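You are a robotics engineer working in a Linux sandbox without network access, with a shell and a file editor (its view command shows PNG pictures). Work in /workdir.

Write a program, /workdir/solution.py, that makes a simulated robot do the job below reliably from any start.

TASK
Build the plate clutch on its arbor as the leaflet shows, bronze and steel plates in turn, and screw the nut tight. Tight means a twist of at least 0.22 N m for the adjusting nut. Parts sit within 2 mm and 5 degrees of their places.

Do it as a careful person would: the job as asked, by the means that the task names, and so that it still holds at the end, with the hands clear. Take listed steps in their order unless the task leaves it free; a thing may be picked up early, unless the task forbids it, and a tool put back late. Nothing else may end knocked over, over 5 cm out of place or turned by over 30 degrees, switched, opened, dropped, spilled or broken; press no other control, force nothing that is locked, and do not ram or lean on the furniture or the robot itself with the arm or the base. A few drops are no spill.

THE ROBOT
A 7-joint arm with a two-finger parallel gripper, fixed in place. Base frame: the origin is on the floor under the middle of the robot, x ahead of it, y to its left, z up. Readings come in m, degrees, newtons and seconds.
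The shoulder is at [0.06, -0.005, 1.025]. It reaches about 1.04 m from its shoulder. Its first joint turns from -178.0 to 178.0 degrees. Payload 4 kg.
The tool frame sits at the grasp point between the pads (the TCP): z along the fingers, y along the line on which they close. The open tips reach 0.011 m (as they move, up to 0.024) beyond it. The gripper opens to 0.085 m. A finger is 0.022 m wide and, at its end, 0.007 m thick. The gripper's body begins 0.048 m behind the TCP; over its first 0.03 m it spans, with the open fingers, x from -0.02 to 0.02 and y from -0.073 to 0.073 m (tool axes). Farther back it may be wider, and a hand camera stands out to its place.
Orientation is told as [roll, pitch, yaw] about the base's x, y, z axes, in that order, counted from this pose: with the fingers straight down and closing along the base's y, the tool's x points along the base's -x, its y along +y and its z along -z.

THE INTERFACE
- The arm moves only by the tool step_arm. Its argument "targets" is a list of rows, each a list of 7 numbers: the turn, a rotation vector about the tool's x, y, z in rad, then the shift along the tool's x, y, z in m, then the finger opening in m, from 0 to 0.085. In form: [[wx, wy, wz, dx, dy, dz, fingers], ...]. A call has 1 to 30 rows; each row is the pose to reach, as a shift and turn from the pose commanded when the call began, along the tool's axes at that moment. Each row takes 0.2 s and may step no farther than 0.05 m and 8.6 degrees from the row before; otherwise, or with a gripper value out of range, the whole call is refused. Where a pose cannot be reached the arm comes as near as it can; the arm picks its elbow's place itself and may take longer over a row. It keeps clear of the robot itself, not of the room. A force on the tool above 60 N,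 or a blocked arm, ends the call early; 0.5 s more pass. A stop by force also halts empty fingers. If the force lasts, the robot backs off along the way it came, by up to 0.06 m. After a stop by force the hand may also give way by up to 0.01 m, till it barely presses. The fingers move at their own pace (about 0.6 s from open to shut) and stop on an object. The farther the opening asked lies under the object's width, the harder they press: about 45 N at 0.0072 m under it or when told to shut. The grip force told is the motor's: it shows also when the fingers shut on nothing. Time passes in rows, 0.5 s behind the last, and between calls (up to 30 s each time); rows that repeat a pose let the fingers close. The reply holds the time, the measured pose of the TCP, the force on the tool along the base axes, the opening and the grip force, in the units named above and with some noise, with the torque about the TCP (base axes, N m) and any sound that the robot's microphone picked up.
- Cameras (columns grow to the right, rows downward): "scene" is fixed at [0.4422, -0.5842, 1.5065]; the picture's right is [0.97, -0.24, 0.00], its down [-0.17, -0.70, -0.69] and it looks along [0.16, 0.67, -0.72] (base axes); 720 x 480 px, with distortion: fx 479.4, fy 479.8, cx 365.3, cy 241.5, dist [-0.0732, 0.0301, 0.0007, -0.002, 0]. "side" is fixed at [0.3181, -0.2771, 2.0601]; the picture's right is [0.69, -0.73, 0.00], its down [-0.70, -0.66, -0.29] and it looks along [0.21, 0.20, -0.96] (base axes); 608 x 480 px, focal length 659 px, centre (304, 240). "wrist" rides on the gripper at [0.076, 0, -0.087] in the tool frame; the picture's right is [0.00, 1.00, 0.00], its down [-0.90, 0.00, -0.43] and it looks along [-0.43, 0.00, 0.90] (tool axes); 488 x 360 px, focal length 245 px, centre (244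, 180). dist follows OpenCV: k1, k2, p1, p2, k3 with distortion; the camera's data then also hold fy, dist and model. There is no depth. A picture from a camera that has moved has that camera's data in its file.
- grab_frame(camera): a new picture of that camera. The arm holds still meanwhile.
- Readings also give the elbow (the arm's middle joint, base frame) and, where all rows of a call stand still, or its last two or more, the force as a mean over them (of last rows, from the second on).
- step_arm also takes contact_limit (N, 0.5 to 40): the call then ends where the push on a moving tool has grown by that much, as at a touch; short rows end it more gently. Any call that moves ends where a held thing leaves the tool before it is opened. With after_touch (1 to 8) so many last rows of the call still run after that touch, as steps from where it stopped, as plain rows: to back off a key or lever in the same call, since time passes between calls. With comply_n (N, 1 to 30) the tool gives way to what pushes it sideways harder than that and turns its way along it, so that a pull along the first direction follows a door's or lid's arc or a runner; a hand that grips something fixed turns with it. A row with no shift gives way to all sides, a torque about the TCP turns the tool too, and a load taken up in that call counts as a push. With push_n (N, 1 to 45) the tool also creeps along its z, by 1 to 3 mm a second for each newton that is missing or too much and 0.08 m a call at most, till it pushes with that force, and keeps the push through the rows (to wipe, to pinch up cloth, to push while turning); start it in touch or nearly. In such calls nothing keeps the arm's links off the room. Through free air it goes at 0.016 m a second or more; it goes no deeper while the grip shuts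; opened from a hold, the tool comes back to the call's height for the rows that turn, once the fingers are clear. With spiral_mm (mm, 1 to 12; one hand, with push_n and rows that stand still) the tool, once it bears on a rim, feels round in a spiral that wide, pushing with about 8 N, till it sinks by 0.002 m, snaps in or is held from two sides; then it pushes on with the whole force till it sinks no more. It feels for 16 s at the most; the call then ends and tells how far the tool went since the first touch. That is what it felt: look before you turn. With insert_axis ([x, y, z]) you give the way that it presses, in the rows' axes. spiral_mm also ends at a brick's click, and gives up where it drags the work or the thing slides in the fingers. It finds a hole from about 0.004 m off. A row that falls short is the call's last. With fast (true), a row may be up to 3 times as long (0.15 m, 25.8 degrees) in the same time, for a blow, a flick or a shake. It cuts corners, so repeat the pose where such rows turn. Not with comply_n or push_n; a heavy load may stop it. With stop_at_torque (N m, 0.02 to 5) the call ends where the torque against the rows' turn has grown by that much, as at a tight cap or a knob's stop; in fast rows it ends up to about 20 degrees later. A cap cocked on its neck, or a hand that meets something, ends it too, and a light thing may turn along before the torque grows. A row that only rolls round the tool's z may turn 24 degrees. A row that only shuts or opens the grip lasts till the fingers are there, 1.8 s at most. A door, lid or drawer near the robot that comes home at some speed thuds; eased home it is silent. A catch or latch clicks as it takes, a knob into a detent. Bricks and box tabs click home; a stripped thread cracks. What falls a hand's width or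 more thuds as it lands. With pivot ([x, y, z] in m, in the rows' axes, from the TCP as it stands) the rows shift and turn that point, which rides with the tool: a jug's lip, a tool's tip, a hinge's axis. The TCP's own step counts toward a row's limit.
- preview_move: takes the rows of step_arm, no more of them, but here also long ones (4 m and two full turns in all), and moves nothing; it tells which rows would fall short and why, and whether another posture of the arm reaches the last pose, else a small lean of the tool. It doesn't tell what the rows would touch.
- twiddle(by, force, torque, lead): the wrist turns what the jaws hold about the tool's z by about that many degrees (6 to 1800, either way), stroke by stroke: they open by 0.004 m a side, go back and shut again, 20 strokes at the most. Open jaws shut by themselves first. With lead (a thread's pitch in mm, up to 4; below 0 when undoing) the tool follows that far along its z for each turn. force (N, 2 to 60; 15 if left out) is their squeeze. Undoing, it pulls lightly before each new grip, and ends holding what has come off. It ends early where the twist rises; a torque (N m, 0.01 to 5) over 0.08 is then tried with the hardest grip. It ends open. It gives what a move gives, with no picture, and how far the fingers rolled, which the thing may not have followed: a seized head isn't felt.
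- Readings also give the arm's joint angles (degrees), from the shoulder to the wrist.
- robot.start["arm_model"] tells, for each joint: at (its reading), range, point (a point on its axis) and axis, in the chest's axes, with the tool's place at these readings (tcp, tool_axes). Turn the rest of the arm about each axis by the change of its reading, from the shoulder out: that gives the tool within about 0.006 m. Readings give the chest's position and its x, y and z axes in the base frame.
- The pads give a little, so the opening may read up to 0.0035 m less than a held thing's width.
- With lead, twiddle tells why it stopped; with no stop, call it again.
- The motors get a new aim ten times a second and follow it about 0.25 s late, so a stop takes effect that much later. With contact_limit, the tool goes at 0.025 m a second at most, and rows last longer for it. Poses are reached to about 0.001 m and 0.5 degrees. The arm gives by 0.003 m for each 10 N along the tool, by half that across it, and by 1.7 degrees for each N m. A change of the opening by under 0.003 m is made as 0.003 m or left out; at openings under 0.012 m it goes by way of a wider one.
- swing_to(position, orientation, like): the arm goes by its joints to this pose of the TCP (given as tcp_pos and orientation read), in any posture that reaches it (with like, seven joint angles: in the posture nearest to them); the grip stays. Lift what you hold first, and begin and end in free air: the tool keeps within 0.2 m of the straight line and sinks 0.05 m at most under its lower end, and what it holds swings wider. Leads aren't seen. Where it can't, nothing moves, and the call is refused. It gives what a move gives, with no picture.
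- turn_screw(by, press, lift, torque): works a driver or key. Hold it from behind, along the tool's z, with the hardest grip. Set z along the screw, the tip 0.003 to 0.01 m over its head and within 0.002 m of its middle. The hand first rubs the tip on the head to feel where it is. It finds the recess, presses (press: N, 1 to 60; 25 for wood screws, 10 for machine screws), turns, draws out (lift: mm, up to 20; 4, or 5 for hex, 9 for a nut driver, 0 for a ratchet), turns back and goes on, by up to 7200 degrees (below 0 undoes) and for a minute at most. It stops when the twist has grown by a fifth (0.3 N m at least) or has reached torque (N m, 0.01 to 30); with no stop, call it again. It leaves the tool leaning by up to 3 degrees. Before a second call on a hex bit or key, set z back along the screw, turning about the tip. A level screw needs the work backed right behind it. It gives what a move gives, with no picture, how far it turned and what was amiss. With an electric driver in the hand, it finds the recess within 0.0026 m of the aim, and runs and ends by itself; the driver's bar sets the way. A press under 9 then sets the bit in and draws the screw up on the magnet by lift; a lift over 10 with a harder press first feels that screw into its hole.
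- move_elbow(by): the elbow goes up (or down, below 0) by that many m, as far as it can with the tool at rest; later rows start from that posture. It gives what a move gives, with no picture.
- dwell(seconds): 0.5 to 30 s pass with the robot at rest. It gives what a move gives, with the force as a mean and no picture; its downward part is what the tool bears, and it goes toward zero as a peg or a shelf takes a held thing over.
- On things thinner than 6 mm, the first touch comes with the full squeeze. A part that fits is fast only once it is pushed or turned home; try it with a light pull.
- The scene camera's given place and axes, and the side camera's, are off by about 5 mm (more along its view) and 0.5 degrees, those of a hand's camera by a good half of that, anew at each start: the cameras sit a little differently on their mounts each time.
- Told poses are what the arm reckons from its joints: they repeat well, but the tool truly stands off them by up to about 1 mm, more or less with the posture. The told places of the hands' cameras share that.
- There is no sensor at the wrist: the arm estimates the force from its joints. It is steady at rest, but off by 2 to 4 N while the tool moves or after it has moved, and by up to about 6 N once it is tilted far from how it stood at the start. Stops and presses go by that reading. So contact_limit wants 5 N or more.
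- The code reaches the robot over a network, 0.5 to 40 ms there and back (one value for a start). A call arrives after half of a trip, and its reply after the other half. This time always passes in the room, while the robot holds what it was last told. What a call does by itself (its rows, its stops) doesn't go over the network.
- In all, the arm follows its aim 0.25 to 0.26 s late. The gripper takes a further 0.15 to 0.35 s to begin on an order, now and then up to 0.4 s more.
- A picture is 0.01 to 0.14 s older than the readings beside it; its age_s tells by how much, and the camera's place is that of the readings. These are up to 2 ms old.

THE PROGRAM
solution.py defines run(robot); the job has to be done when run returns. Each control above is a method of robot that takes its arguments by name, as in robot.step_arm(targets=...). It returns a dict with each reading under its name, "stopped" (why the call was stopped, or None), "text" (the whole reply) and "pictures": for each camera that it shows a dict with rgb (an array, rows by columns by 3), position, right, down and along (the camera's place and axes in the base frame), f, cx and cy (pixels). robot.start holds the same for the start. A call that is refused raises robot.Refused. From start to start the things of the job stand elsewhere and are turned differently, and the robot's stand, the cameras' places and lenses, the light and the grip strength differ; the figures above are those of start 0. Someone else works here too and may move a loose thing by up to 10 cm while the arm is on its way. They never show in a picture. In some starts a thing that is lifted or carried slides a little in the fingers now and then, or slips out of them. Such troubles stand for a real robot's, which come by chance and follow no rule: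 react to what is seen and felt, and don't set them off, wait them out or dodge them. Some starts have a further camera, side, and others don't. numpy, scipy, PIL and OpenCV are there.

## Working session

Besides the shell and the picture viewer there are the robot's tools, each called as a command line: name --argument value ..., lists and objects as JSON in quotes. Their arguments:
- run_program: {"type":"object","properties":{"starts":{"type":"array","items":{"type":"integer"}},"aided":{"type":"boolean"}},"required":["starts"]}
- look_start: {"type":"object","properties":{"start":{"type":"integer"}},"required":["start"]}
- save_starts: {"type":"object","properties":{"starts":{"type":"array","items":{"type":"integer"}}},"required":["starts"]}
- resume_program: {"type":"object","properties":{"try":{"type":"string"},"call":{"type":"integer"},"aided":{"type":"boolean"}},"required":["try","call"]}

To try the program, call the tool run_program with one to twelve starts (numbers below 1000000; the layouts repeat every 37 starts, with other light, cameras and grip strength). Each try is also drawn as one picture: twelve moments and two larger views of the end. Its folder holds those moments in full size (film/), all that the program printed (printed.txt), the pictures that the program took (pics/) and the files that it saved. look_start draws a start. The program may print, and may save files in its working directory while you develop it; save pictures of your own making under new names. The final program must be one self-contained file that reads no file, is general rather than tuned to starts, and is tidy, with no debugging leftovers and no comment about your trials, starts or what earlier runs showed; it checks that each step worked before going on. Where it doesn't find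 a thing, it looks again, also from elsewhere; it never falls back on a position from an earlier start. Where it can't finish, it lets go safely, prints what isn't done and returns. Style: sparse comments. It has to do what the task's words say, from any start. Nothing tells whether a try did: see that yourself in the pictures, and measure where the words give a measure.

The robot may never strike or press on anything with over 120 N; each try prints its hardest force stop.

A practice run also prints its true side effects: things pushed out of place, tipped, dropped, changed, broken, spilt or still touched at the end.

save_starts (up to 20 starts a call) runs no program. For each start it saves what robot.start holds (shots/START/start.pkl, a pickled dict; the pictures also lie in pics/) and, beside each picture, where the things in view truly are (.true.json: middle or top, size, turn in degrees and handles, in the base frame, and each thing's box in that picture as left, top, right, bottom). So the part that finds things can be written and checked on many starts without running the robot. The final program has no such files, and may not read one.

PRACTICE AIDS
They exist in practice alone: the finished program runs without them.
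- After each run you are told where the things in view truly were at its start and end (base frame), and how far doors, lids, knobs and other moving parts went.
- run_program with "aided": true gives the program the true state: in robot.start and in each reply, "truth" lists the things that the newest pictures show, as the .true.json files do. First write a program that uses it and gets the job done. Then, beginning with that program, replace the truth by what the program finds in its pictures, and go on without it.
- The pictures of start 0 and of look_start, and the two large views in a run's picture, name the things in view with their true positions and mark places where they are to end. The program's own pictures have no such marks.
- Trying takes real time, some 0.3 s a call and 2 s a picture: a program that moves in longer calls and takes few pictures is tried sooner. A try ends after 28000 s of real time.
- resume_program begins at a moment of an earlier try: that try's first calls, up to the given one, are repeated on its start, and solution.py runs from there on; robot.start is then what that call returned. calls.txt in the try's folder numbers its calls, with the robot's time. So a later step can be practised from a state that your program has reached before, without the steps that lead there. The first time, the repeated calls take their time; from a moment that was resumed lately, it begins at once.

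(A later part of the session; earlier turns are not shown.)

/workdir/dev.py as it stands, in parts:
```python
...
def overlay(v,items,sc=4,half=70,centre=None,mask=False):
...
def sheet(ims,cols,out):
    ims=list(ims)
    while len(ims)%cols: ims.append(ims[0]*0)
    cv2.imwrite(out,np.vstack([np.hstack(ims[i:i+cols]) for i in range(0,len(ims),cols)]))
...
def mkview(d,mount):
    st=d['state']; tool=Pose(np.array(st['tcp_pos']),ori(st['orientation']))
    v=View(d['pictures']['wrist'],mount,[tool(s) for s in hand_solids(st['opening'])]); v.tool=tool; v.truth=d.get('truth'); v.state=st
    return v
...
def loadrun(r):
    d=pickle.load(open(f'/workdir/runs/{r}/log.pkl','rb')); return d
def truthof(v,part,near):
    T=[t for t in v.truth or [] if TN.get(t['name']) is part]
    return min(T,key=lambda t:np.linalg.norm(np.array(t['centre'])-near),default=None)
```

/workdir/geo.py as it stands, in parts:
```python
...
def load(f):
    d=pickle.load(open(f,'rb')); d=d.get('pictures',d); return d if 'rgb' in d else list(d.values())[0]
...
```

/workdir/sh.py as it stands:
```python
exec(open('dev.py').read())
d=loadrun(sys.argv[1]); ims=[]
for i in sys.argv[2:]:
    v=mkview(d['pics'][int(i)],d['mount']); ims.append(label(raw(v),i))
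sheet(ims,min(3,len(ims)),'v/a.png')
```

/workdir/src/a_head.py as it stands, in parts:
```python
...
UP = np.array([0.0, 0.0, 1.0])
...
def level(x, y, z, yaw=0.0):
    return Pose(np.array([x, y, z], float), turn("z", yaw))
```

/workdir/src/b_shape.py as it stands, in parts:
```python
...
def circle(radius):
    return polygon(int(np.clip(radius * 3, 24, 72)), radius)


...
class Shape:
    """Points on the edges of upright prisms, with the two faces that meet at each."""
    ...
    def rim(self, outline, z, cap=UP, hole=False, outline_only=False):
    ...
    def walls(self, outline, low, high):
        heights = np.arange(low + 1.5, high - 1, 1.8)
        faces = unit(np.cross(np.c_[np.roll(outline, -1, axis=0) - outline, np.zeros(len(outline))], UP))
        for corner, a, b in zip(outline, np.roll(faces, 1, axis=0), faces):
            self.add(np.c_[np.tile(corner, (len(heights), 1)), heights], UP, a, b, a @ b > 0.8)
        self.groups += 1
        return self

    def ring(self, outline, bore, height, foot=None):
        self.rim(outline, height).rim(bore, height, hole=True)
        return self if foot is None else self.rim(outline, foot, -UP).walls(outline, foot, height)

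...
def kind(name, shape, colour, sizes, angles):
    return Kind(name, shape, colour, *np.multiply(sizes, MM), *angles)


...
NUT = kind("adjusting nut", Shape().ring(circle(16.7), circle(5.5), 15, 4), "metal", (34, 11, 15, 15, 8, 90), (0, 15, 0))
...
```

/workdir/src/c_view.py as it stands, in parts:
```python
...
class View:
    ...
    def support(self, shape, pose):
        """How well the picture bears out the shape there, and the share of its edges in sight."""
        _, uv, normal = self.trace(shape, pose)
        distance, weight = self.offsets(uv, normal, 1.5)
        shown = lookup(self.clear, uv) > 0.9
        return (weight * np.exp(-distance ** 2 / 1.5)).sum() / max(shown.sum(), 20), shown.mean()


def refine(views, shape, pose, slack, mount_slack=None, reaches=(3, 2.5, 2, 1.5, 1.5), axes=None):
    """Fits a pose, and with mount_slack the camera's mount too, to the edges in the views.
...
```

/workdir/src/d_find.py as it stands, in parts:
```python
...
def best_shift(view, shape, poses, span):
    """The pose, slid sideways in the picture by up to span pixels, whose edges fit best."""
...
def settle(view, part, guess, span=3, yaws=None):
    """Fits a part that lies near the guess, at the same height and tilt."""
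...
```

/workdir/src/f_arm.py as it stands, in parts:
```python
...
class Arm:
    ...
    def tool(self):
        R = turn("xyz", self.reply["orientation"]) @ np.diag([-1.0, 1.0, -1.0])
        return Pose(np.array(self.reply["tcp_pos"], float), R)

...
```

```bash
cd /workdir; python3 lg.py 034 | cut -c1-190; sed -n '/INSTALL adjust/,$p' runs/034_start41/log.txt | cut -c1-170
```

```text
== 034_start31
drum MISHAP in pick the fingers missed it t96 p[527.0, -56.4, 763.9] h14 l0 F[-2.5, -0.3, 6.5] o0.0
survey 22 0.7395 [624.8, -139.9, 739.5] 0.1 [('ste 12
drum EXAMINE #23 ( (0.61), [489.2, -91.7, 739.5], 'err [0.2, -0.7, 0.0] yaw -0.3 tilt 0.0/0')
bronze stop:  row 6: the held thing left the tool 333 p[624.2, -140.2, 856.8] h-0 l0 F[-2.1, -1.3, 1.1] o36.7
bronze inspect #43 (0.26, [-1.5, -0.2, 0.0], -1.0, 'err [-1.7, -0.2, 1.5] yaw 3.0 tilt 0.0/14')
steel  SPIRAL  row 3: it sank and bears again, or is held from two sides 367 p[624.5, -140.5, 820.0] h1 l0 F[-1.7, -1.8, 1.6] o45.2
bronze SPIRAL  row 3: it sank and bears again, or is held from two sides 398 p[626.2, -139.8, 816.3] h3 l1 F[-0.3, -2.0, 1.3] o57.6
adjust ASIDE [516.8, -181.9, 739.5]
grip 23.1 twiddle 920.0 700.0 583.0! press idle -0.03 [-32.0] 80.5/0.27x6/[-32.0] 80.7/0.27x6/[-32.0]
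== 034_start32
drum grip #16 score 0.68  moved [1.1, -0.6, 5.8] [0.0, 1.9, -1.8] err [0.9, 0.8, -0.8] yaw -0.2 tilt 1.9/1
hub grip #19 score 0.43  moved [2.2, -0.9, 0.0] [-0.0, -0.0, 0.6] err [2.1, 0.2, 1.6] yaw -0.7 tilt 0.4/0
hub ASIDE [492.0, 62.1, 739.4]
hub grip #21 score 0.49  moved [0.5, -0.5, -0.0] [-0.0, -0.0, 0.4] err [1.3, 0.9, -0.9] yaw -0.7 tilt 0.1/0
bronze stop:  row 4: the held thing left the tool 304 p[624.8, 158.0, 857.7] h-24 l0 F[-0.8, 2.2, 0.7] o46.8
bronze MISHAP in pick it slipped out of the fingers t304 p[624.8, 158.0, 857.7] h-24 l0 F[-0.8, 2.2, 0.7] o46.8
survey 42 0.7394000000000001 [576.0, -39.9, 739.4] 6
bronze EXAMINE #43 ( (0.7), [623.6, 157.8, 758.4], 'err [1.6, 0.8, -0.6] yaw -0.4 tilt 0.0/0')
grip 30.8 twiddle 920.0 676.0 212.0! press idle -0.01 [105.0] 80.6/0.00x0/[105.0] 80.6/0.30x5/[105.0] 80.9/0.00x0/[105.0] 80.6/0.30x6/[105.0] 80.8/0.32x6/[105.0]
== 034_start33
pressu MISHAP in pick the fingers missed it t357 p[599.1, -112.0, 765.2] h-28 l0 F[2.9, -0.1, -0.2] o0.0
survey 49 0.7411000000000001 [725.9, -90.8, 741.1] 7
pressu EXAMINE #50 ( (0.77), [554.7, -56.5, 741.1], 'err [-0.3, -0.5, 1.6] yaw -0.2 tilt 0.0/0')
pressu ASIDE [617.9, -132.8, 741.1]
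grip 42.2 twiddle 900.0 727.0! press idle -0.05 [33.0] 80.4/0.07x1/[33.0] 80.5/0.21x5/[33.0] 80.6/0.18x5/[33.0] 80.6/0.20x6/[33.0]
== 034_start34
grip 39.0 twiddle 910.0 715.0 1.0! press idle 0.01 [93.0] 80.7/0.38x4/[93.0] 80.6/0.37x2/[93.0] 80.7/0.38x5/[93.0] 80.7/0.00x0/[93.0] 80.6/0.31x5/[93.0]
== 034_start35
grip 43.1 twiddle 930.0 629.0! press idle -0.05 [169.0] 80.4/0.24x7/[169.0] 80.4/0.24x6/[169.0]
== 034_start36
washer grip #13 score 0.83  moved [0.2, 0.9, -0.0] [-0.0, -0.1, -0.0] err [-1.3, -1.6, -1.6] yaw 0.0 tilt 0.1/1
hub ASIDE [516.2, -157.3, 738.9]
hub grip #20 score 0.62  moved [0.0, 1.1, -0.0] [0.0, -0.0, 0.8] err [-1.0, -1.6, -1.2] yaw -0.2 tilt 0.2/0
bronze grip #41 score 0.75  moved [-1.1, 1.2, 0.1] [-0.1, 0.2, -3.0] err [-0.6, -2.1, -0.6] yaw -1.2 tilt 0.3/2
pressu MISHAP in pick the fingers missed it t387 p[674.7, -453.5, 764.6] h-78 l39 F[-1.1, -1.7, 1.4] o0.0
survey 50 0.7389000000000001 [624.2, -91.3, 738.9] 6
pressu EXAMINE #51 ( (0.68), [584.5, -470.2, 738.9], 'err [-0.5, -1.2, -0.6] yaw 0.2 tilt 0.0/0')
thrust grip #56 score 0.70  moved [-1.5, 1.1, 0.0] [-0.0, 0.0, 0.0] err [-1.3, -1.7, -1.8] yaw 0.0 tilt 0.1/1
adjust grip #59 score 0.71  moved [0.4, 1.1, -0.0] [0.0, -0.0, 0.0] err [-1.2, -1.6, -1.5] yaw 0.0 tilt 0.1/0
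grip 21.3 twiddle 920.0 700.0 567.0! press idle 0.01 [60.0] 80.5/0.28x5/[60.0] 80.3/0.33x7/[60.0]
== 034_start37
adjust ASIDE [591.1, 111.3, 739.4]
grip 27.3 twiddle 900.0 645.0 17.0! press idle 0.02 [-159.0] 80.6/0.23x3/[-159.0] 80.5/0.32x6/[-159.0] 80.4/0.18x5/[-159.0] 80.6/0.25x5/[-159.0] 80.5/0.25x5/[-159.0] 80.6/0.17x6/[-159.0] 80.
== 034_start38
bronze grip #28 score 0.82  moved [-3.1, 0.3, 0.1] [-0.1, 0.2, -1.9] err [0.1, -0.9, -0.7] yaw -0.4 tilt 0.3/1
steel  grip #31 score 0.84  moved [-0.9, 0.5, -0.0] [0.0, 0.0, -0.2] err [0.8, -1.6, -0.5] yaw 0.9 tilt 0.6/1
grip 20.7 twiddle 890.0 669.0?669.0 it turns too hard, or the strokes slip, at about 0.33  press idle -0.08 [41.0] 80.6/0.20x6/[36.0] 80.5/0.26x4/[36.0] 80.6/0.16x5/[35.0]
== 034_start39
washer sink True [0.3, -0.1, 27.4] [0.0, 0.2, 0.1]
washer SPIRAL  row 3: it sank and bears again, or is held from two sides 72 p[621.9, -40.7, 784.5] h-0 l0 F[1.0, 0.0, 0.8] o37.6
drum grip #16 score 0.79  moved [-0.3, 0.2, 0.1] [0.1, 0.1, -0.1] err [-0.9, -1.6, -0.1] yaw 0.2 tilt 0.2/0
bronze stop:  row 4: the held thing left the tool 148 p[577.9, 156.6, 856.8] h22 l0 F[-0.1, 0.8, -3.1] o43.2
bronze MISHAP in pick it slipped out of the fingers t148 p[577.9, 156.6, 856.8] h22 l0 F[-0.1, 0.8, -3.1] o43.2
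survey 28 0.7391000000000001 [624.0, -41.2, 739.1] 10
bronze EXAMINE #29 ( (0.82), [580.3, 157.5, 758.1], 'err [-0.7, -0.5, -0.9] yaw -0.5 tilt 0.0/0')
steel  grip #34 score 0.88  moved [0.5, 0.0, -0.0] [-0.1, -0.1, -4.9] err [-1.8, -1.1, -1.6] yaw 0.1 tilt 0.2/1
bronze grip #43 score 0.84  moved [-0.6, 0.0, 0.0] [0.1, 0.0, -0.2] err [-1.6, -0.7, -0.6] yaw -0.0 tilt 0.3/1
steel  grip #46 score 0.80  moved [-0.4, -0.3, -0.0] [0.1, -0.1, -0.6] err [-1.7, -0.8, -1.7] yaw 0.6 tilt 0.4/1
bronze grip #49 score 0.77  moved [-0.7, 0.2, -0.1] [0.1, -0.2, -2.5] err [-1.6, -0.9, -2.5] yaw 0.4 tilt 0.3/1
grip 43.0 twiddle 690.0 880.0! press idle -0.00 [-33.0] 80.6/0.00x0/[-34.0] 80.7/0.33x6/[-34.0] 80.6/0.31x6/[-36.0]
== 034_start40
steel  SPIRAL  row 3: it sank and bears again, or is held from two sides 272 p[626.0, -89.8, 812.6] h0 l0 F[0.6, -0.4, 0.9] o45.2
grip 21.9 twiddle 871.0 629.0! press idle -0.11 [-80.0] 80.4/0.12x6/[-86.0] 80.5/0.29x6/[-86.0]
== 034_start41
drum stop:  row 3: the held thing left the tool 93 p[555.8, 118.5, 781.2] h18 l0 F[-0.3, -1.1, -1.9] o47.4
drum MISHAP in pick it slipped out of the fingers t93 p[555.8, 118.5, 781.2] h18 l0 F[-0.3, -1.1, -1.9] o47.4
survey 22 0.7398000000000001 [674.8, 10.2, 739.8]  12
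drum EXAMINE #23 ( (0.64), [554.9, 119.9, 739.8], 'err [-0.1, -0.1, 0.3] yaw 0.4 tilt 0.0/0')
hub ASIDE [566.8, -55.8, 739.8]
hub sink False [-0.1, 1.3, 0.3] [-0.3, 0.0, 0.3]
adjust stop:  row 5: the held thing left the tool 501 p[758.2, -100.6, 867.3] h-15 l0 F[-0.7, -0.1, -0.6] o22.7
adjust text: heard: thud
adjust MISHAP in pick it slipped out of the fingers t501 p[758.2, -100.6, 867.3] h-15 l0 F[-0.7, -0.1, -0.6] o22.7
survey 65 0.7398000000000001 [674.8, 10.2, 739.8]  5
adjust EXAMINE #66 ( (0.76), [785.5, -136.4, 739.8], 'err [-0.5, 0.6, 0.3] yaw 0.0 tilt 0.0/180')
adjust stop:  row 1: the held thing left the tool 537 p[785.7, -136.8, 792.5] h-0 l6 F[-0.7, 0.6, -1.5] o0.0
adjust MISHAP in pick it slipped out of the fingers t537 p[785.7, -136.8, 792.5] h-0 l6 F[-0.7, 0.6, -1.5] o0.0
survey 74 0.7398000000000001 [674.8, 10.2, 739.8]  5
adjust EXAMINE #75 ( (0.77), [783.2, -129.9, 739.8], 'err [-0.8, 0.1, 0.3] yaw 0.0 tilt 0.0/180')
adjust ASIDE [566.8, 16.2, 739.8]
adjust grip #78 score 0.53  moved [-2.1, -0.3, 8.3] [-0.0, -0.5, 0.0] err [-0.4, -0.3, -4.2] yaw 0.0 tilt 0.5/180
adjust ASIDE [566.8, 16.2, 739.8]
adjust grip #80 score 0.50  moved [-3.1, -0.1, 5.6] [-0.0, 17.8, -0.0] err [-4.5, 0.0, -6.2] yaw 0.0 tilt 17.8/180
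adjust ASIDE [590.8, 112.2, 739.8]
adjust grip #82 score 0.50  moved [-6.0, -0.4, 7.6] [0.0, 16.1, 0.0] err [-7.1, 0.3, -8.5] yaw 0.0 tilt 16.0/180
adjust ASIDE [590.8, 112.2, 739.8]
adjust grip #84 score 0.49  moved [-4.9, -0.0, 7.6] [-0.0, 16.4, -0.0] err [-6.2, -0.4, -8.0] yaw 0.0 tilt 16.4/180
adjust ASIDE [590.8, 112.2, 739.8]
adjust grip #86 score 0.52  moved [0.3, 0.4, 2.5] [-0.0, -0.1, -0.0] err [-0.3, -0.1, -4.3] yaw 0.0 tilt 0.3/180
adjust START FAILED t731 p[675.3, 10.2, 849.4] h0 l0 F[-1.0, 0.7, 1.9] o33.6
adjust grip #87 score 0.49  moved [-4.1, -0.4, 5.4] [-0.0, 16.8, -0.0] err [-6.3, 0.4, -7.2] yaw 0.0 tilt 16.6/180
adjust ASIDE [590.8, 112.2, 739.8]
grip 28.4 twiddle press
== 034_start42
adjust ASIDE [466.5, -5.6, 739.4]
grip 42.4 twiddle 910.0 634.0! press idle -0.02 [85.0] 80.7/0.18x7/[77.0] 80.6/0.27x5/[76.0] 80.6/0.23x6/[74.0]
sink sd [0.37 0.39 0.4  0.16 0.18 0.19] mean [-0.01 -0.01 -0.12  0.03 -0.01  0.  ]
INSTALL adjusting nut
    stop: stopped in row 5: the held thing left the tool; the commanded pose is  t501 p[758.2, -100.6, 867.3] h-15 l0 F[-0.7, -0.1, -0.6] o22.7
    text: heard: thud
  MISHAP in pick it slipped out of the fingers t501 p[758.2, -100.6, 867.3] h-15 l0 F[-0.7, -0.1, -0.6] o22.7
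survey 65 0.7398000000000001 [674.8, 10.2, 739.8] 0.0 [('adj', 0.73), ('adj', 0.49), ('thr', 0.48), ('thr', 0.47), ('thr', 0.46)]
  EXAMINE #66 (np.float64(0.76), [785.5, -136.4, 739.8], 'err [-0.5, 0.6, 0.3] yaw 0.0 tilt 0.0/180')
    stop: stopped in row 1: the held thing left the tool; the commanded pose is  t537 p[785.7, -136.8, 792.5] h-0 l6 F[-0.7, 0.6, -1.5] o0.0
  MISHAP in pick it slipped out of the fingers t537 p[785.7, -136.8, 792.5] h-0 l6 F[-0.7, 0.6, -1.5] o0.0
survey 74 0.7398000000000001 [674.8, 10.2, 739.8] 0.0 [('adj', 0.73), ('adj', 0.49), ('thr', 0.48), ('thr', 0.47), ('thr', 0.46)]
  EXAMINE #75 (np.float64(0.77), [783.2, -129.9, 739.8], 'err [-0.8, 0.1, 0.3] yaw 0.0 tilt 0.0/180')
adjusting nut #76 score 0.75 grip 28.5 t581 p[783.0, -129.5, 866.4] h0 l6 F[-0.4, 0.8, -2.1] o33.9
    stop: stopped in row 27: the force on the tool changed by as much as was ask t591 p[566.5, 16.4, 766.8] h0 l6 F[-3.2, 0.1, 1.2] o33.9
  ASIDE [566.8, 16.2, 739.8]
adjusting nut #77 score 0.73 grip 28.6 t609 p[567.9, 16.4, 866.7] h-0 l0 F[-0.2, 0.3, -3.1] o33.6
  grip #78 score 0.53  moved [-2.1, -0.3, 8.3] [-0.0, -0.5, 0.0] err [-0.4, -0.3, -4.2] yaw 0.0 tilt 0.5/180
  ASIDE [566.8, 16.2, 739.8]
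adjusting nut #79 score 0.73 grip 28.8 t634 p[568.2, 15.5, 866.7] h0 l0 F[-2.3, 0.3, -3.3] o33.6
  grip #80 score 0.50  moved [-3.1, -0.1, 5.6] [-0.0, 17.8, -0.0] err [-4.5, 0.0, -6.2] yaw 0.0 tilt 17.8/180
  ASIDE [590.8, 112.2, 739.8]
adjusting nut #81 score 0.76 grip 28.5 t664 p[597.1, 111.6, 865.4] h-0 l0 F[-0.5, 0.4, -0.9] o33.6
  grip #82 score 0.50  moved [-6.0, -0.4, 7.6] [0.0, 16.1, 0.0] err [-7.1, 0.3, -8.5] yaw 0.0 tilt 16.0/180
  ASIDE [590.8, 112.2, 739.8]
adjusting nut #83 score 0.74 grip 28.3 t692 p[601.9, 111.7, 866.5] h-0 l0 F[-1.0, 0.4, -2.3] o33.6
  grip #84 score 0.49  moved [-4.9, -0.0, 7.6] [-0.0, 16.4, -0.0] err [-6.2, -0.4, -8.0] yaw 0.0 tilt 16.4/180
    stop: stopped in row 27: the force on the tool changed by as much as was ask t703 p[604.3, 113.1, 769.4] h-0 l16 F[-1.6, 0.0, -1.4] o33.6
  ASIDE [590.8, 112.2, 739.8]
adjusting nut #85 score 0.74 grip 28.4 t724 p[601.6, 112.5, 867.5] h0 l0 F[-1.4, -0.2, -1.8] o33.6
  grip #86 score 0.52  moved [0.3, 0.4, 2.5] [-0.0, -0.1, -0.0] err [-0.3, -0.1, -4.3] yaw 0.0 tilt 0.3/180
    sink False [0.8, -0.9, -0.1] [-0.0, 0.1, 0.2]
  START FAILED t731 p[675.3, 10.2, 849.4] h0 l0 F[-1.0, 0.7, 1.9] o33.6
  grip #87 score 0.49  moved [-4.1, -0.4, 5.4] [-0.0, 16.8, -0.0] err [-6.3, 0.4, -7.2] yaw 0.0 tilt 16.6/180
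    stop: stopped in row 27: the force on the tool changed by as much as was ask t741 p[605.2, 111.0, 771.6] h0 l16 F[-1.7, -0.1, -2.6] o33.6
  ASIDE [590.8, 112.2, 739.8]
```

```bash
cd /workdir && cat dev.py | head -60; python3 sh.py 034_start41 57 58 65 66 77 78
```

```text
import pickle,glob,sys,os
for f in sorted(glob.glob('/workdir/src/[a-y]_*.py')): exec(compile(open(f).read(),f,'exec'))
def ori(o): return Rotation.from_euler('xyz',o,degrees=True).as_matrix()@np.diag([-1.,1,-1])
def loadv(f,mount):
    d=pickle.load(open(f,'rb')); st=d['state']; tool=Pose(np.array(st['tcp_pos']),ori(st['orientation']))
    hand=[tool(s) for s in hand_solids(st['opening'])] if 'hand_solids' in globals() else []
    v=View(d['pictures']['wrist'],mount,hand); v.tool=tool; v.truth=d.get('truth'); v.state=st
    return v
def overlay(v,items,sc=4,half=70,centre=None,mask=False):
    c=np.round(v.project(items[0][1].p if centre is None else centre)).astype(int)
    M=np.float32([[-sc,0,sc*(c[0]+half)],[0,-sc,sc*(c[1]+half)]])
    rgb=v.rgb[...,::-1].copy()
    if mask: rgb[...,2]+=60*(1-v.clear)
    im=cv2.warpAffine(np.clip(rgb,0,255).astype(np.uint8),M,(2*half*sc,2*half*sc),flags=cv2.INTER_CUBIC)
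    for sh,pose in items:
        _,uv,n=v.trace(sh,pose)
        for q in uv@M[:,:2].T+M[:,2]: cv2.circle(im,(int(round(q[0])),int(round(q[1]))),1,(255,0,255),-1)
    return im
def sheet(ims,cols,out):
    ims=list(ims)
    while len(ims)%cols: ims.append(ims[0]*0)
    cv2.imwrite(out,np.vstack([np.hstack(ims[i:i+cols]) for i in range(0,len(ims),cols)]))
def label(im,t): cv2.putText(im,t,(3,14),0,0.5,(0,255,255),1); return im
def arbor_truth(s):
    import json
    for f in glob.glob(f'/workdir/shots/{s%37}/pics/*.true.json'):
        d=json.load(open(f)); d=d if isinstance(d,list) else d.get('things',list(d.values())[0])
        for t in d:
            if t['name']=='clutch washer': return np.round((np.array(t['centre'][:2])+[0.137,-0.27])/0.005)*0.005
np.set_printoptions(suppress=True,linewidth=200,precision=2)
KN={'washer':WASHER,'drum':DRUM,'hub':HUB,'b':BRONZE,'s':STEEL,'press':PRESSURE,'collar':COLLAR,'nut':NUT}
TN={'clutch washer':WASHER,'clutch drum':DRUM,'clutch hub':HUB,'bronze clutch plate':BRONZE,'steel clutch plate':STEEL,'pressure plate':PRESSURE,'thrust collar':COLLAR,'adjusting nut':NUT}
NAMES='washer drum hub b0 s1 b2 s3 b4 s5 b6 press collar nut'.split()
def kn(n): return KN.get(n) or KN[n[0]]
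def tpose(t): return level(*t['centre'][:2],t['foot_top_z'][0],t['yaw']-90)
def calib(s):
    m=np.zeros(6); V=[loadv(f'/workdir/runs/010_start{s}/cal{i}.pkl',m) for i in range(4)]; P=level(*arbor_truth(s),0.74)
    ms=[.003]*3+[.008]*3
    P=refine(V,ARBOR,P,[.002,.002,.0001,0,0,.01],ms,(8,7,6,5,4,3,3,2,2,1.5,1.5,1.5))
    return m,P
def cals(): return pickle.load(open('/workdir/cal.pkl','rb'))
def mkview(d,mount):
    st=d['state']; tool=Pose(np.array(st['tcp_pos']),ori(st['orientation']))
    v=View(d['pictures']['wrist'],mount,[tool(s) for s in hand_solids(st['opening'])]); v.tool=tool; v.truth=d.get('truth'); v.state=st
    return v
def raw(v): return np.ascontiguousarray(v.rgb[::-1,::-1,::-1]).astype(np.uint8)
def alltruth(pics):
    T={}
    for p in pics:
        for t in p['truth'] or []: T[(t['name'],round(t['centre'][0],2),round(t['centre'][1],2))]=t
    return list(T.values())
KINDS={k.name:k for k,_ in STACK}
def loadrun(r):
    d=pickle.load(open(f'/workdir/runs/{r}/log.pkl','rb')); return d
def truthof(v,part,near):
    T=[t for t in v.truth or [] if TN.get(t['name']) is part]
    return min(T,key=lambda t:np.linalg.norm(np.array(t['centre'])-near),default=None)
```

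View /workdir/v/a.png

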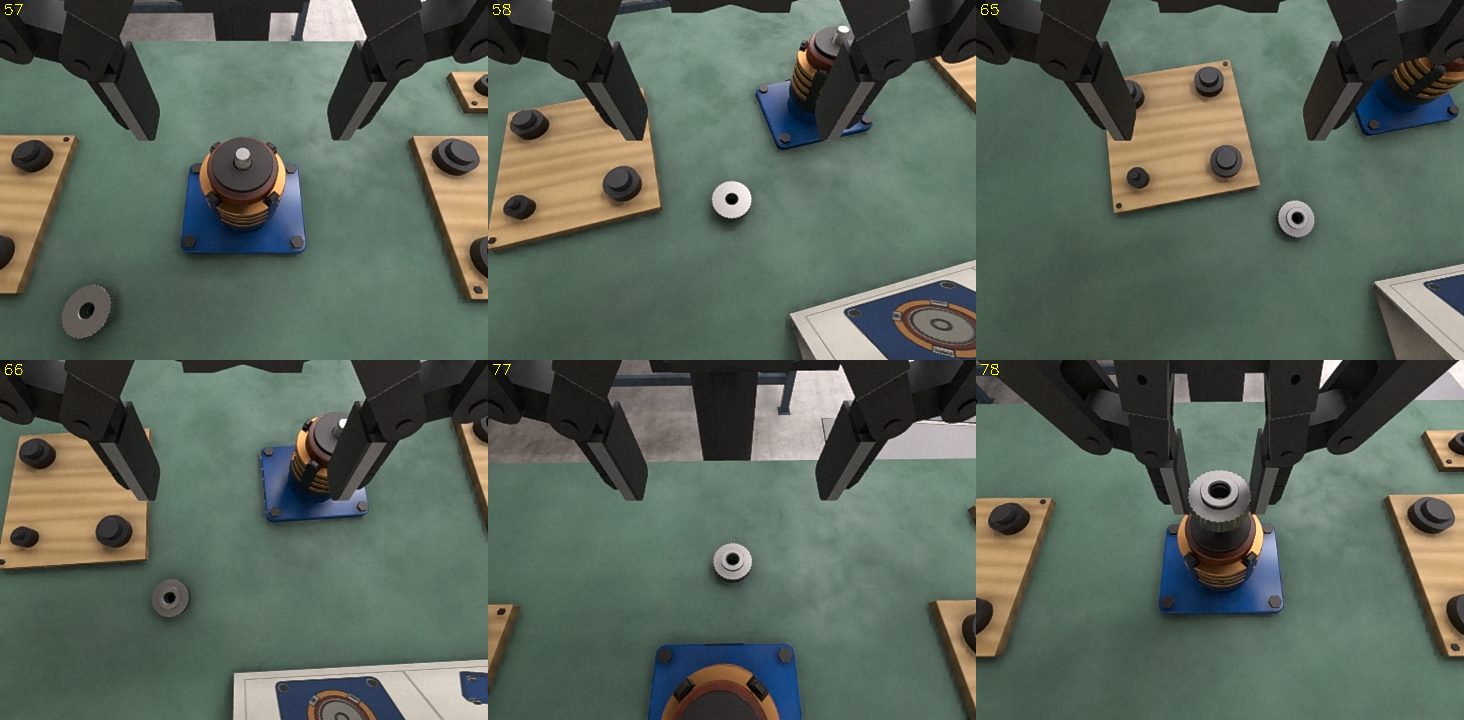

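```bash
cd /workdir && ls -d runs/0[12]*_start* runs/03[04]_start* | wc -l; for f in runs/*/log.txt; do awk -v f=$(basename $(dirname $f)) '/^INSTALL/{p=$2" "$3} /left the tool/ && !/by/ && !seen[p]++ && !t {split($0,a,"p\\["); s=a[2]; pend=1} /twiddle/{t=1} pend && /EXAMINE|inspect/{n=split($0,b,"tilt"); print f, p, "at", substr(s,1,24), "->", $1, b[n]; pend=0}' $f; done; ls runs/*/log.txt | wc -l
```

```text
72
021_start11  at 540.8, -164.2, 844.4] h5 -> EXAMINE  0.0/0')
021_start2  at 723.2, -35.0, 853.5] h-6 -> EXAMINE  10.9/0')
021_start3  at 522.9, -462.8, 848.2] h- -> EXAMINE  0.0/0')
021_start6  at 549.8, -107.0, 856.1] h- -> EXAMINE  8.5/0')
025_start20 bronze plate at 677.6, -80.9, 857.1] h1  -> EXAMINE   EXAMINE #42 None
030_start24 adjusting nut at 565.9, -36.1, 786.6] h0  -> EXAMINE  0.0/0')
030_start25 bronze plate at 629.1, 59.0, 808.0] h22  -> EXAMINE  0.0/0')
030_start29 steel plate at 769.7, -138.1, 856.1] h2 -> EXAMINE  0.0/0')
030_start29 adjusting nut at 629.2, 12.4, 866.2] h7 l -> EXAMINE  0.0/0')
034_start31 bronze plate at 624.2, -140.2, 856.8] h- -> inspect  0.0/14')
034_start32 bronze plate at 624.8, 158.0, 857.7] h-2 -> EXAMINE  0.0/0')
034_start39 bronze plate at 577.9, 156.6, 856.8] h22 -> EXAMINE  0.0/0')
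034_start41 drum  at 555.8, 118.5, 781.2] h18 -> EXAMINE  0.0/0')
034_start41 adjusting nut at 758.2, -100.6, 867.3] h- -> EXAMINE  0.0/180')
45
```

```bash
cd /workdir && grep -H "slipped" runs/0[12]*/printed.txt | cut -c6-80; grep -A14 "left the tool" runs/025_start20/log.txt | cut -c1-170 | head -40; grep -B3 -A12 "left the tool" runs/034_start31/log.txt | cut -c1-170 | head -24;  python3 sh.py 034_start31 42 43 46
```

```text
021_start11/printed.txt:drum: it slipped out of the fingers
021_start2/printed.txt:hub: it slipped out of the fingers
021_start2/printed.txt:adjusting nut: it slipped out of the fingers
021_start3/printed.txt:adjusting nut: it slipped out of the fingers
021_start6/printed.txt:hub: it slipped out of the fingers
025_start20/printed.txt:bronze plate: it slipped out of the fingers
    stop: stopped in row 8: the held thing left the tool; the commanded pose is  t335 p[677.6, -80.9, 857.1] h1 l0 F[1.1, 0.5, 1.0] o2.8
  EXAMINE #42 None
  inspect #42 None
survey 49 0.7394000000000001 [675.9, -90.0, 739.4] 0.1 [('bro', 0.8), ('thr', 0.79), ('adj', 0.76), ('pre', 0.72), ('thr', 0.46), ('thr', 0.46)]
  EXAMINE #50 (np.float64(0.78), [687.2, 11.6, 739.4], 'err [1.2, 0.6, -0.6] yaw -0.3 tilt 0.0/180')
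bronze plate #51 score 0.68 grip 42.6 t376 p[686.9, 11.4, 861.5] h92 l0 F[0.8, 0.0, -1.1] o58.0
  grip #52 score 0.69  moved [1.1, 0.2, 0.0] [-0.0, -0.0, 0.1] err [1.2, -0.2, -0.5] yaw 0.1 tilt 0.3/179
    sink False [0.2, -0.1, -0.3] [0.3, 0.0, -0.0]
  lower True h 61.9 seat 62 t387 p[674.6, -89.8, 823.0] h0 l1 F[0.6, -0.2, 6.2] o58.0
  inspect #53 (0.8, [-0.6, 0.5, 0.0], 0.3, 'err [0.2, 0.5, -0.6] yaw 0.3 tilt 0.0/180')
INSTALL pressure plate
pressure plate #54 score 0.76 grip 42.4 t406 p[557.2, -113.9, 863.7] h-18 l0 F[0.9, -0.4, -0.9] o45.6
  grip #55 score 0.58  moved [0.0, 0.3, 0.0] [0.0, 0.1, -0.2] err [0.3, -0.2, -1.0] yaw 0.4 tilt 0.2/0
    sink False [0.5, -0.1, 0.2] [-0.1, -0.2, 0.1]
  lower True h 65.8 seat 66 t415 p[675.7, -90.0, 828.5] h0 l0 F[0.5, 0.5, 4.7] o45.6
  inspect #41 (0.61, [-0.0, -0.1, 0.0], 0.4, 'err [-0.3, -0.1, -0.5] yaw 0.4 tilt 0.0/0')
INSTALL bronze plate
bronze plate #42 score 0.87 grip 22.9 t330 p[671.6, 59.0, 856.3] h-24 l0 F[-1.0, -1.5, -1.2] o58.0
    stop: stopped in row 6: the held thing left the tool; the commanded pose is  t333 p[624.2, -140.2, 856.8] h-0 l0 F[-2.1, -1.3, 1.1] o36.7
  inspect #43 (0.26, [-1.5, -0.2, 0.0], -1.0, 'err [-1.7, -0.2, 1.5] yaw 3.0 tilt 0.0/14')
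INSTALL steel plate
steel plate #44 score 0.89 grip 22.5 t354 p[669.8, -340.0, 858.2] h26 l0 F[-0.3, 0.6, -0.2] o45.2
  grip #45 score 0.87  moved [-0.2, 0.1, -0.0] [-0.0, -0.1, 0.3] err [-0.7, -0.1, -0.4] yaw 0.0 tilt 0.1/0
    sink False [0.4, 0.1, 0.4] [-0.1, -0.2, 0.1]
    stop: stopped in row 3: the force on the tool changed by as much as was aske t364 p[625.2, -139.7, 830.7] h1 l0 F[-4.4, -2.6, 16.4] o45.2
  SPIRAL stopped in row 3: it sank and bears again, or is held from two sides; the commanded pose is now the measured one t367 p[624.5, -140.5, 820.0] h1 l0 F[-1.7, -1.8,
  lower True h 61.2 seat 58 t367 p[624.5, -140.5, 820.0] h1 l0 F[-1.7, -1.8, 1.6] o45.2
  inspect #46 (0.77, [-0.6, -0.4, 0.0], -0.1, 'err [-0.8, -0.4, -0.5] yaw -0.1 tilt 0.0/0')
INSTALL bronze plate
bronze plate #47 score 0.69 grip 22.7 t387 p[671.8, 149.5, 856.0] h45 l0 F[0.3, -2.2, -1.3] o58.0
  grip #48 score 0.83  moved [-1.1, 0.3, -0.0] [-0.0, -0.1, 2.0] err [-0.3, 0.3, -1.1] yaw 0.1 tilt 0.3/0
--
      by None [-7.3, 3.5, -30.3] 0.32 t775 p[626.5, -140.8, 859.2] h0 l2 F[-4.0, -4.7, 40.1] o21.6
      by None [-9.2, 4.4, -29.6] 0.31 t776 p[627.5, -141.2, 859.2] h-3 l2 F[-1.4, -4.1, 40.9] o21.6
      by None [-11.2, 5.3, -28.7] 0.29 t777 p[627.9, -141.4, 859.3] h-7 l3 F[3.9, -6.2, 36.8] o22.0
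    stop: stopped in row 5: the held thing left the tool; the commanded pose is  t778 p[626.4, -139.3, 866.0] h-8 l2 F[-1.1, -0.6, 0.9] o19.3
  press h 80.5 twist 0.27x6 yaw [-32.0] t779 p[626.8, -139.1, 875.1] h-8 l2 F[-1.3, -2.9, 0.3] o19.3
    sink False [0.2, 0.3, -0.3] [-0.2, -0.2, 0.3]
    stop: stopped in row 3: the force on the tool changed by as much as was aske t786 p[624.9, -140.2, 859.7] h20 l0 F[-0.5, 0.7, 0.6] o19.3
```

View /workdir/v/a.png

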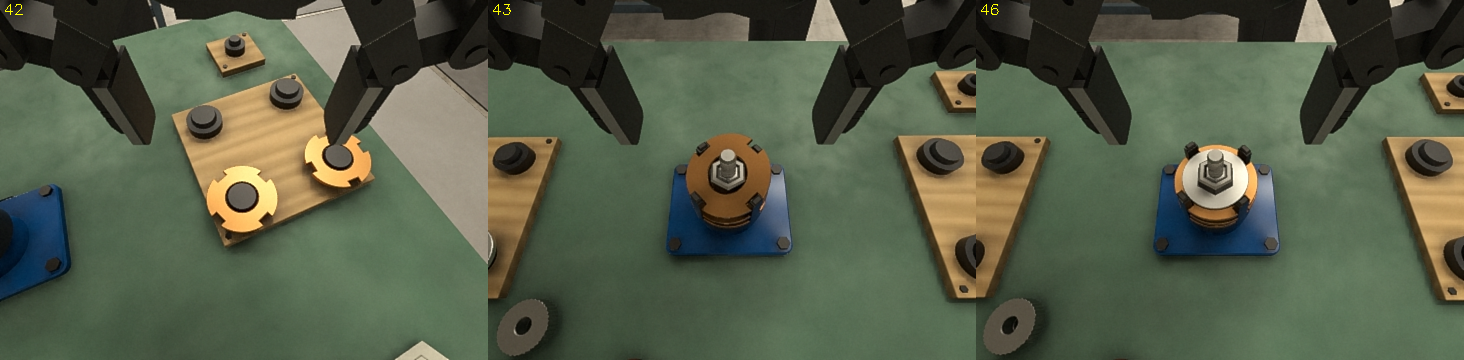

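```bash
cd /workdir && cat > t18.py <<'EOF'
exec(open('dev.py').read())
d=loadrun('034_start41'); ims=[]
def up(r): return Shape().rim(circle(16.7),11).rim(circle(16.7),0,-UP).walls(circle(16.7),0,11).ring(circle(r),circle(5.5),15)
for i in (78,80,77,76,66,65,58,74):
    v=mkview(d['pics'][i],d['mount']); t=truthof(v,NUT,v.tool.p); p=level(*t['centre'][:2],t['centre'][2]-.0075)
    out=[]
    for r in (8,8.5,9,9.5,10,10.5,11):
        q=best_shift(v,up(r),[p],5); q=refine([v],up(r),q,[.002,.002,.001,0,0,0]); out.append(round(v.support(up(r),q)[0],2))
    print(i,t['centre'],t['tilt'],out)
    q=best_shift(v,up(10),[p],5); q=refine([v],up(10),q,[.002,.002,.001,0,0,0])
    h=45 if i in(78,80) else 30
    ims.append(overlay(v,[],sc=360//(2*h),half=h,centre=q((0,0,.008))))
sheet(ims,4,'v/a.png')
EOF
python3 t18.py
```

```text
78 [0.673, 0.01, 0.843] 180 [np.float64(0.54), np.float64(0.54), np.float64(0.57), np.float64(0.63), np.float64(0.62), np.float64(0.59), np.float64(0.54)]
80 [0.673, 0.011, 0.848] 180 [np.float64(0.52), np.float64(0.52), np.float64(0.56), np.float64(0.63), np.float64(0.62), np.float64(0.55), np.float64(0.52)]
77 [0.567, 0.016, 0.747] 180 [np.float64(0.76), np.float64(0.79), np.float64(0.82), np.float64(0.82), np.float64(0.78), np.float64(0.75), np.float64(0.77)]
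76 [0.784, -0.13, 0.747] 180 [np.float64(0.73), np.float64(0.77), np.float64(0.8), np.float64(0.8), np.float64(0.75), np.float64(0.72), np.float64(0.75)]
66 [0.786, -0.137, 0.747] 180 [np.float64(0.65), np.float64(0.65), np.float64(0.69), np.float64(0.7), np.float64(0.68), np.float64(0.64), np.float64(0.62)]
65 [0.786, -0.137, 0.747] 180 [np.float64(0.75), np.float64(0.79), np.float64(0.82), np.float64(0.81), np.float64(0.76), np.float64(0.74), np.float64(0.76)]
58 [0.759, -0.101, 0.747] 0 [np.float64(0.58), np.float64(0.58), np.float64(0.57), np.float64(0.56), np.float64(0.55), np.float64(0.55), np.float64(0.54)]
74 [0.784, -0.13, 0.747] 180 [np.float64(0.74), np.float64(0.78), np.float64(0.81), np.float64(0.79), np.float64(0.75), np.float64(0.73), np.float64(0.75)]
```

View /workdir/v/a.png

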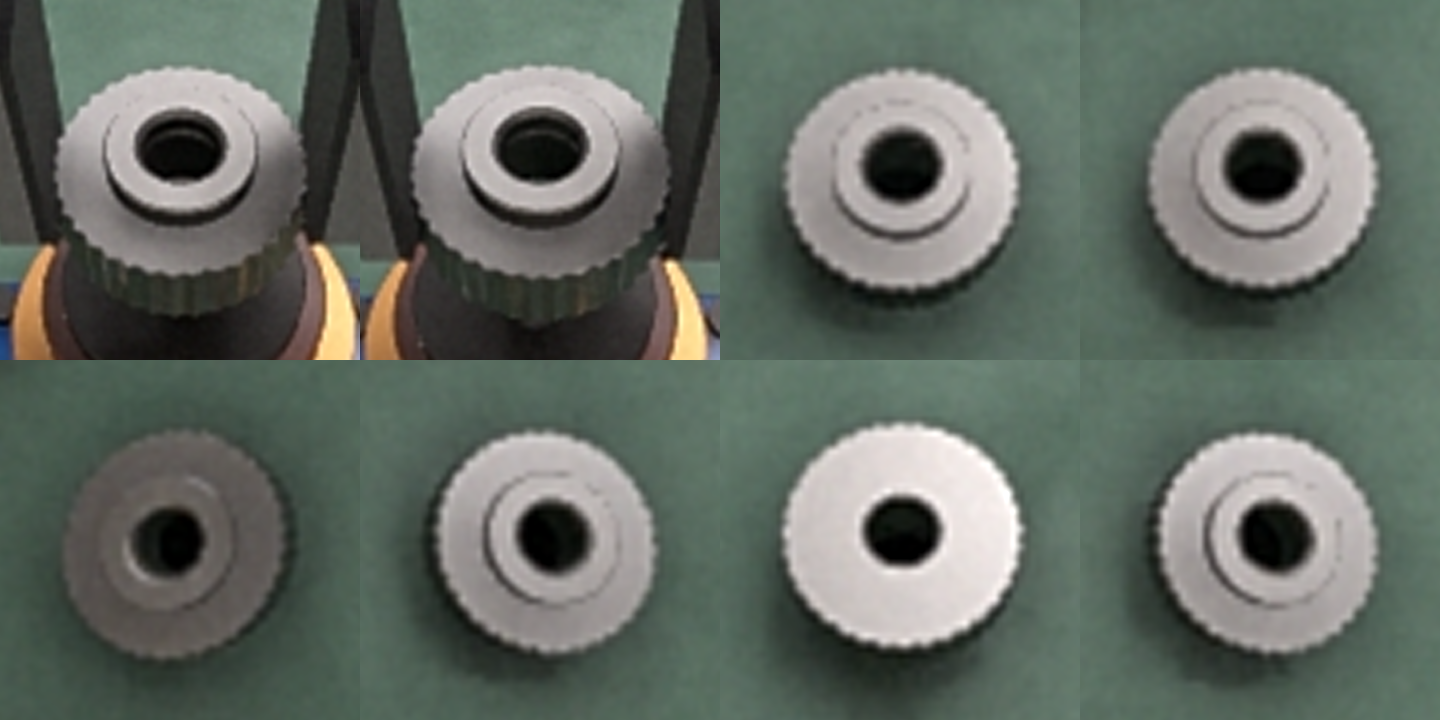

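```bash
cd /workdir && cat > t19.py <<'EOF'
exec(open('dev.py').read())
d=loadrun('034_start41')
def up(r,h): return Shape().rim(circle(16.7),h).ring(circle(r),circle(5.5),15).rim(circle(16.7),0,-UP).walls(circle(16.7),0,h)
for h in (9,10,11,12,13):
    out=[]
    for i in (78,80,77,66):
        v=mkview(d['pics'][i],d['mount']); t=truthof(v,NUT,v.tool.p); p=level(*t['centre'][:2],t['centre'][2]-.0075); S=up(9.4,h)
        q=best_shift(v,S,[p],5); q=refine([v],S,q,[.002,.002,.001,0,0,0]); out.append(round(float(v.support(S,q)[0]),2))
    print(h,out)
UPT=kind("upturned nut",up(9.4,11),"metal",(34,11,11,15,5.5,0),(0,15,90))
BOSS=Shape().rim(circle(9.4),15)
res={0:[],180:[]}
for r in sorted(glob.glob('runs/0[23]*/log.pkl')):
    try: d=pickle.load(open(r,'rb'))
    except Exception: continue
    if d['mount'] is None: continue
    for k,(name,n) in enumerate(d['calls']):
        if name not in('pick','examine'): continue
        pc=d['pics'][n-1]; T=[t for t in pc['truth'] or [] if t['name']=='adjusting nut' and t['centre'][2]<.75 and t['tilt'] in (0,180)]
        if not T or np.linalg.norm(np.array(T[0]['centre'][:2])-pc['state']['tcp_pos'][:2])>(.03 if name=='pick' else .15): continue
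        v=mkview(pc,d['mount']); p=level(*T[0]['centre'][:2],.7397)
        a,b=settle(v,NUT,p,6),settle(v,UPT,p,6)
        res[T[0]['tilt']].append((a.score,b.score,b.score-a.score,v.support(BOSS,b.pose)[0],v.support(BOSS,a.pose)[0]))
for k in res:
    R=np.array(res[k]); print(k,len(R),'\n min',R.min(0),'\n mean',R.mean(0),'\n max',R.max(0))
print(np.sort(np.array(res[0])[:,3])[-8:],np.sort(np.array(res[180])[:,3]))
EOF
python3 t19.py
```

```text
9 [0.42, 0.42, 0.77, 0.65]
10 [0.56, 0.56, 0.81, 0.68]
11 [0.62, 0.62, 0.82, 0.7]
12 [0.58, 0.59, 0.81, 0.7]
13 [0.48, 0.43, 0.78, 0.7]
0 56 
 min [ 0.7   0.46 -0.33  0.    0.  ] 
 mean [ 0.83  0.54 -0.29  0.02  0.01] 
 max [ 0.93  0.69 -0.23  0.05  0.04]
180 8 
 min [ 0.72  0.7  -0.03  0.45  0.32] 
 mean [0.74 0.79 0.05 0.5  0.36] 
 max [0.76 0.83 0.09 0.55 0.38]
[0.03 0.04 0.04 0.04 0.04 0.04 0.05 0.05] [0.45 0.46 0.49 0.51 0.51 0.51 0.55 0.55]
```

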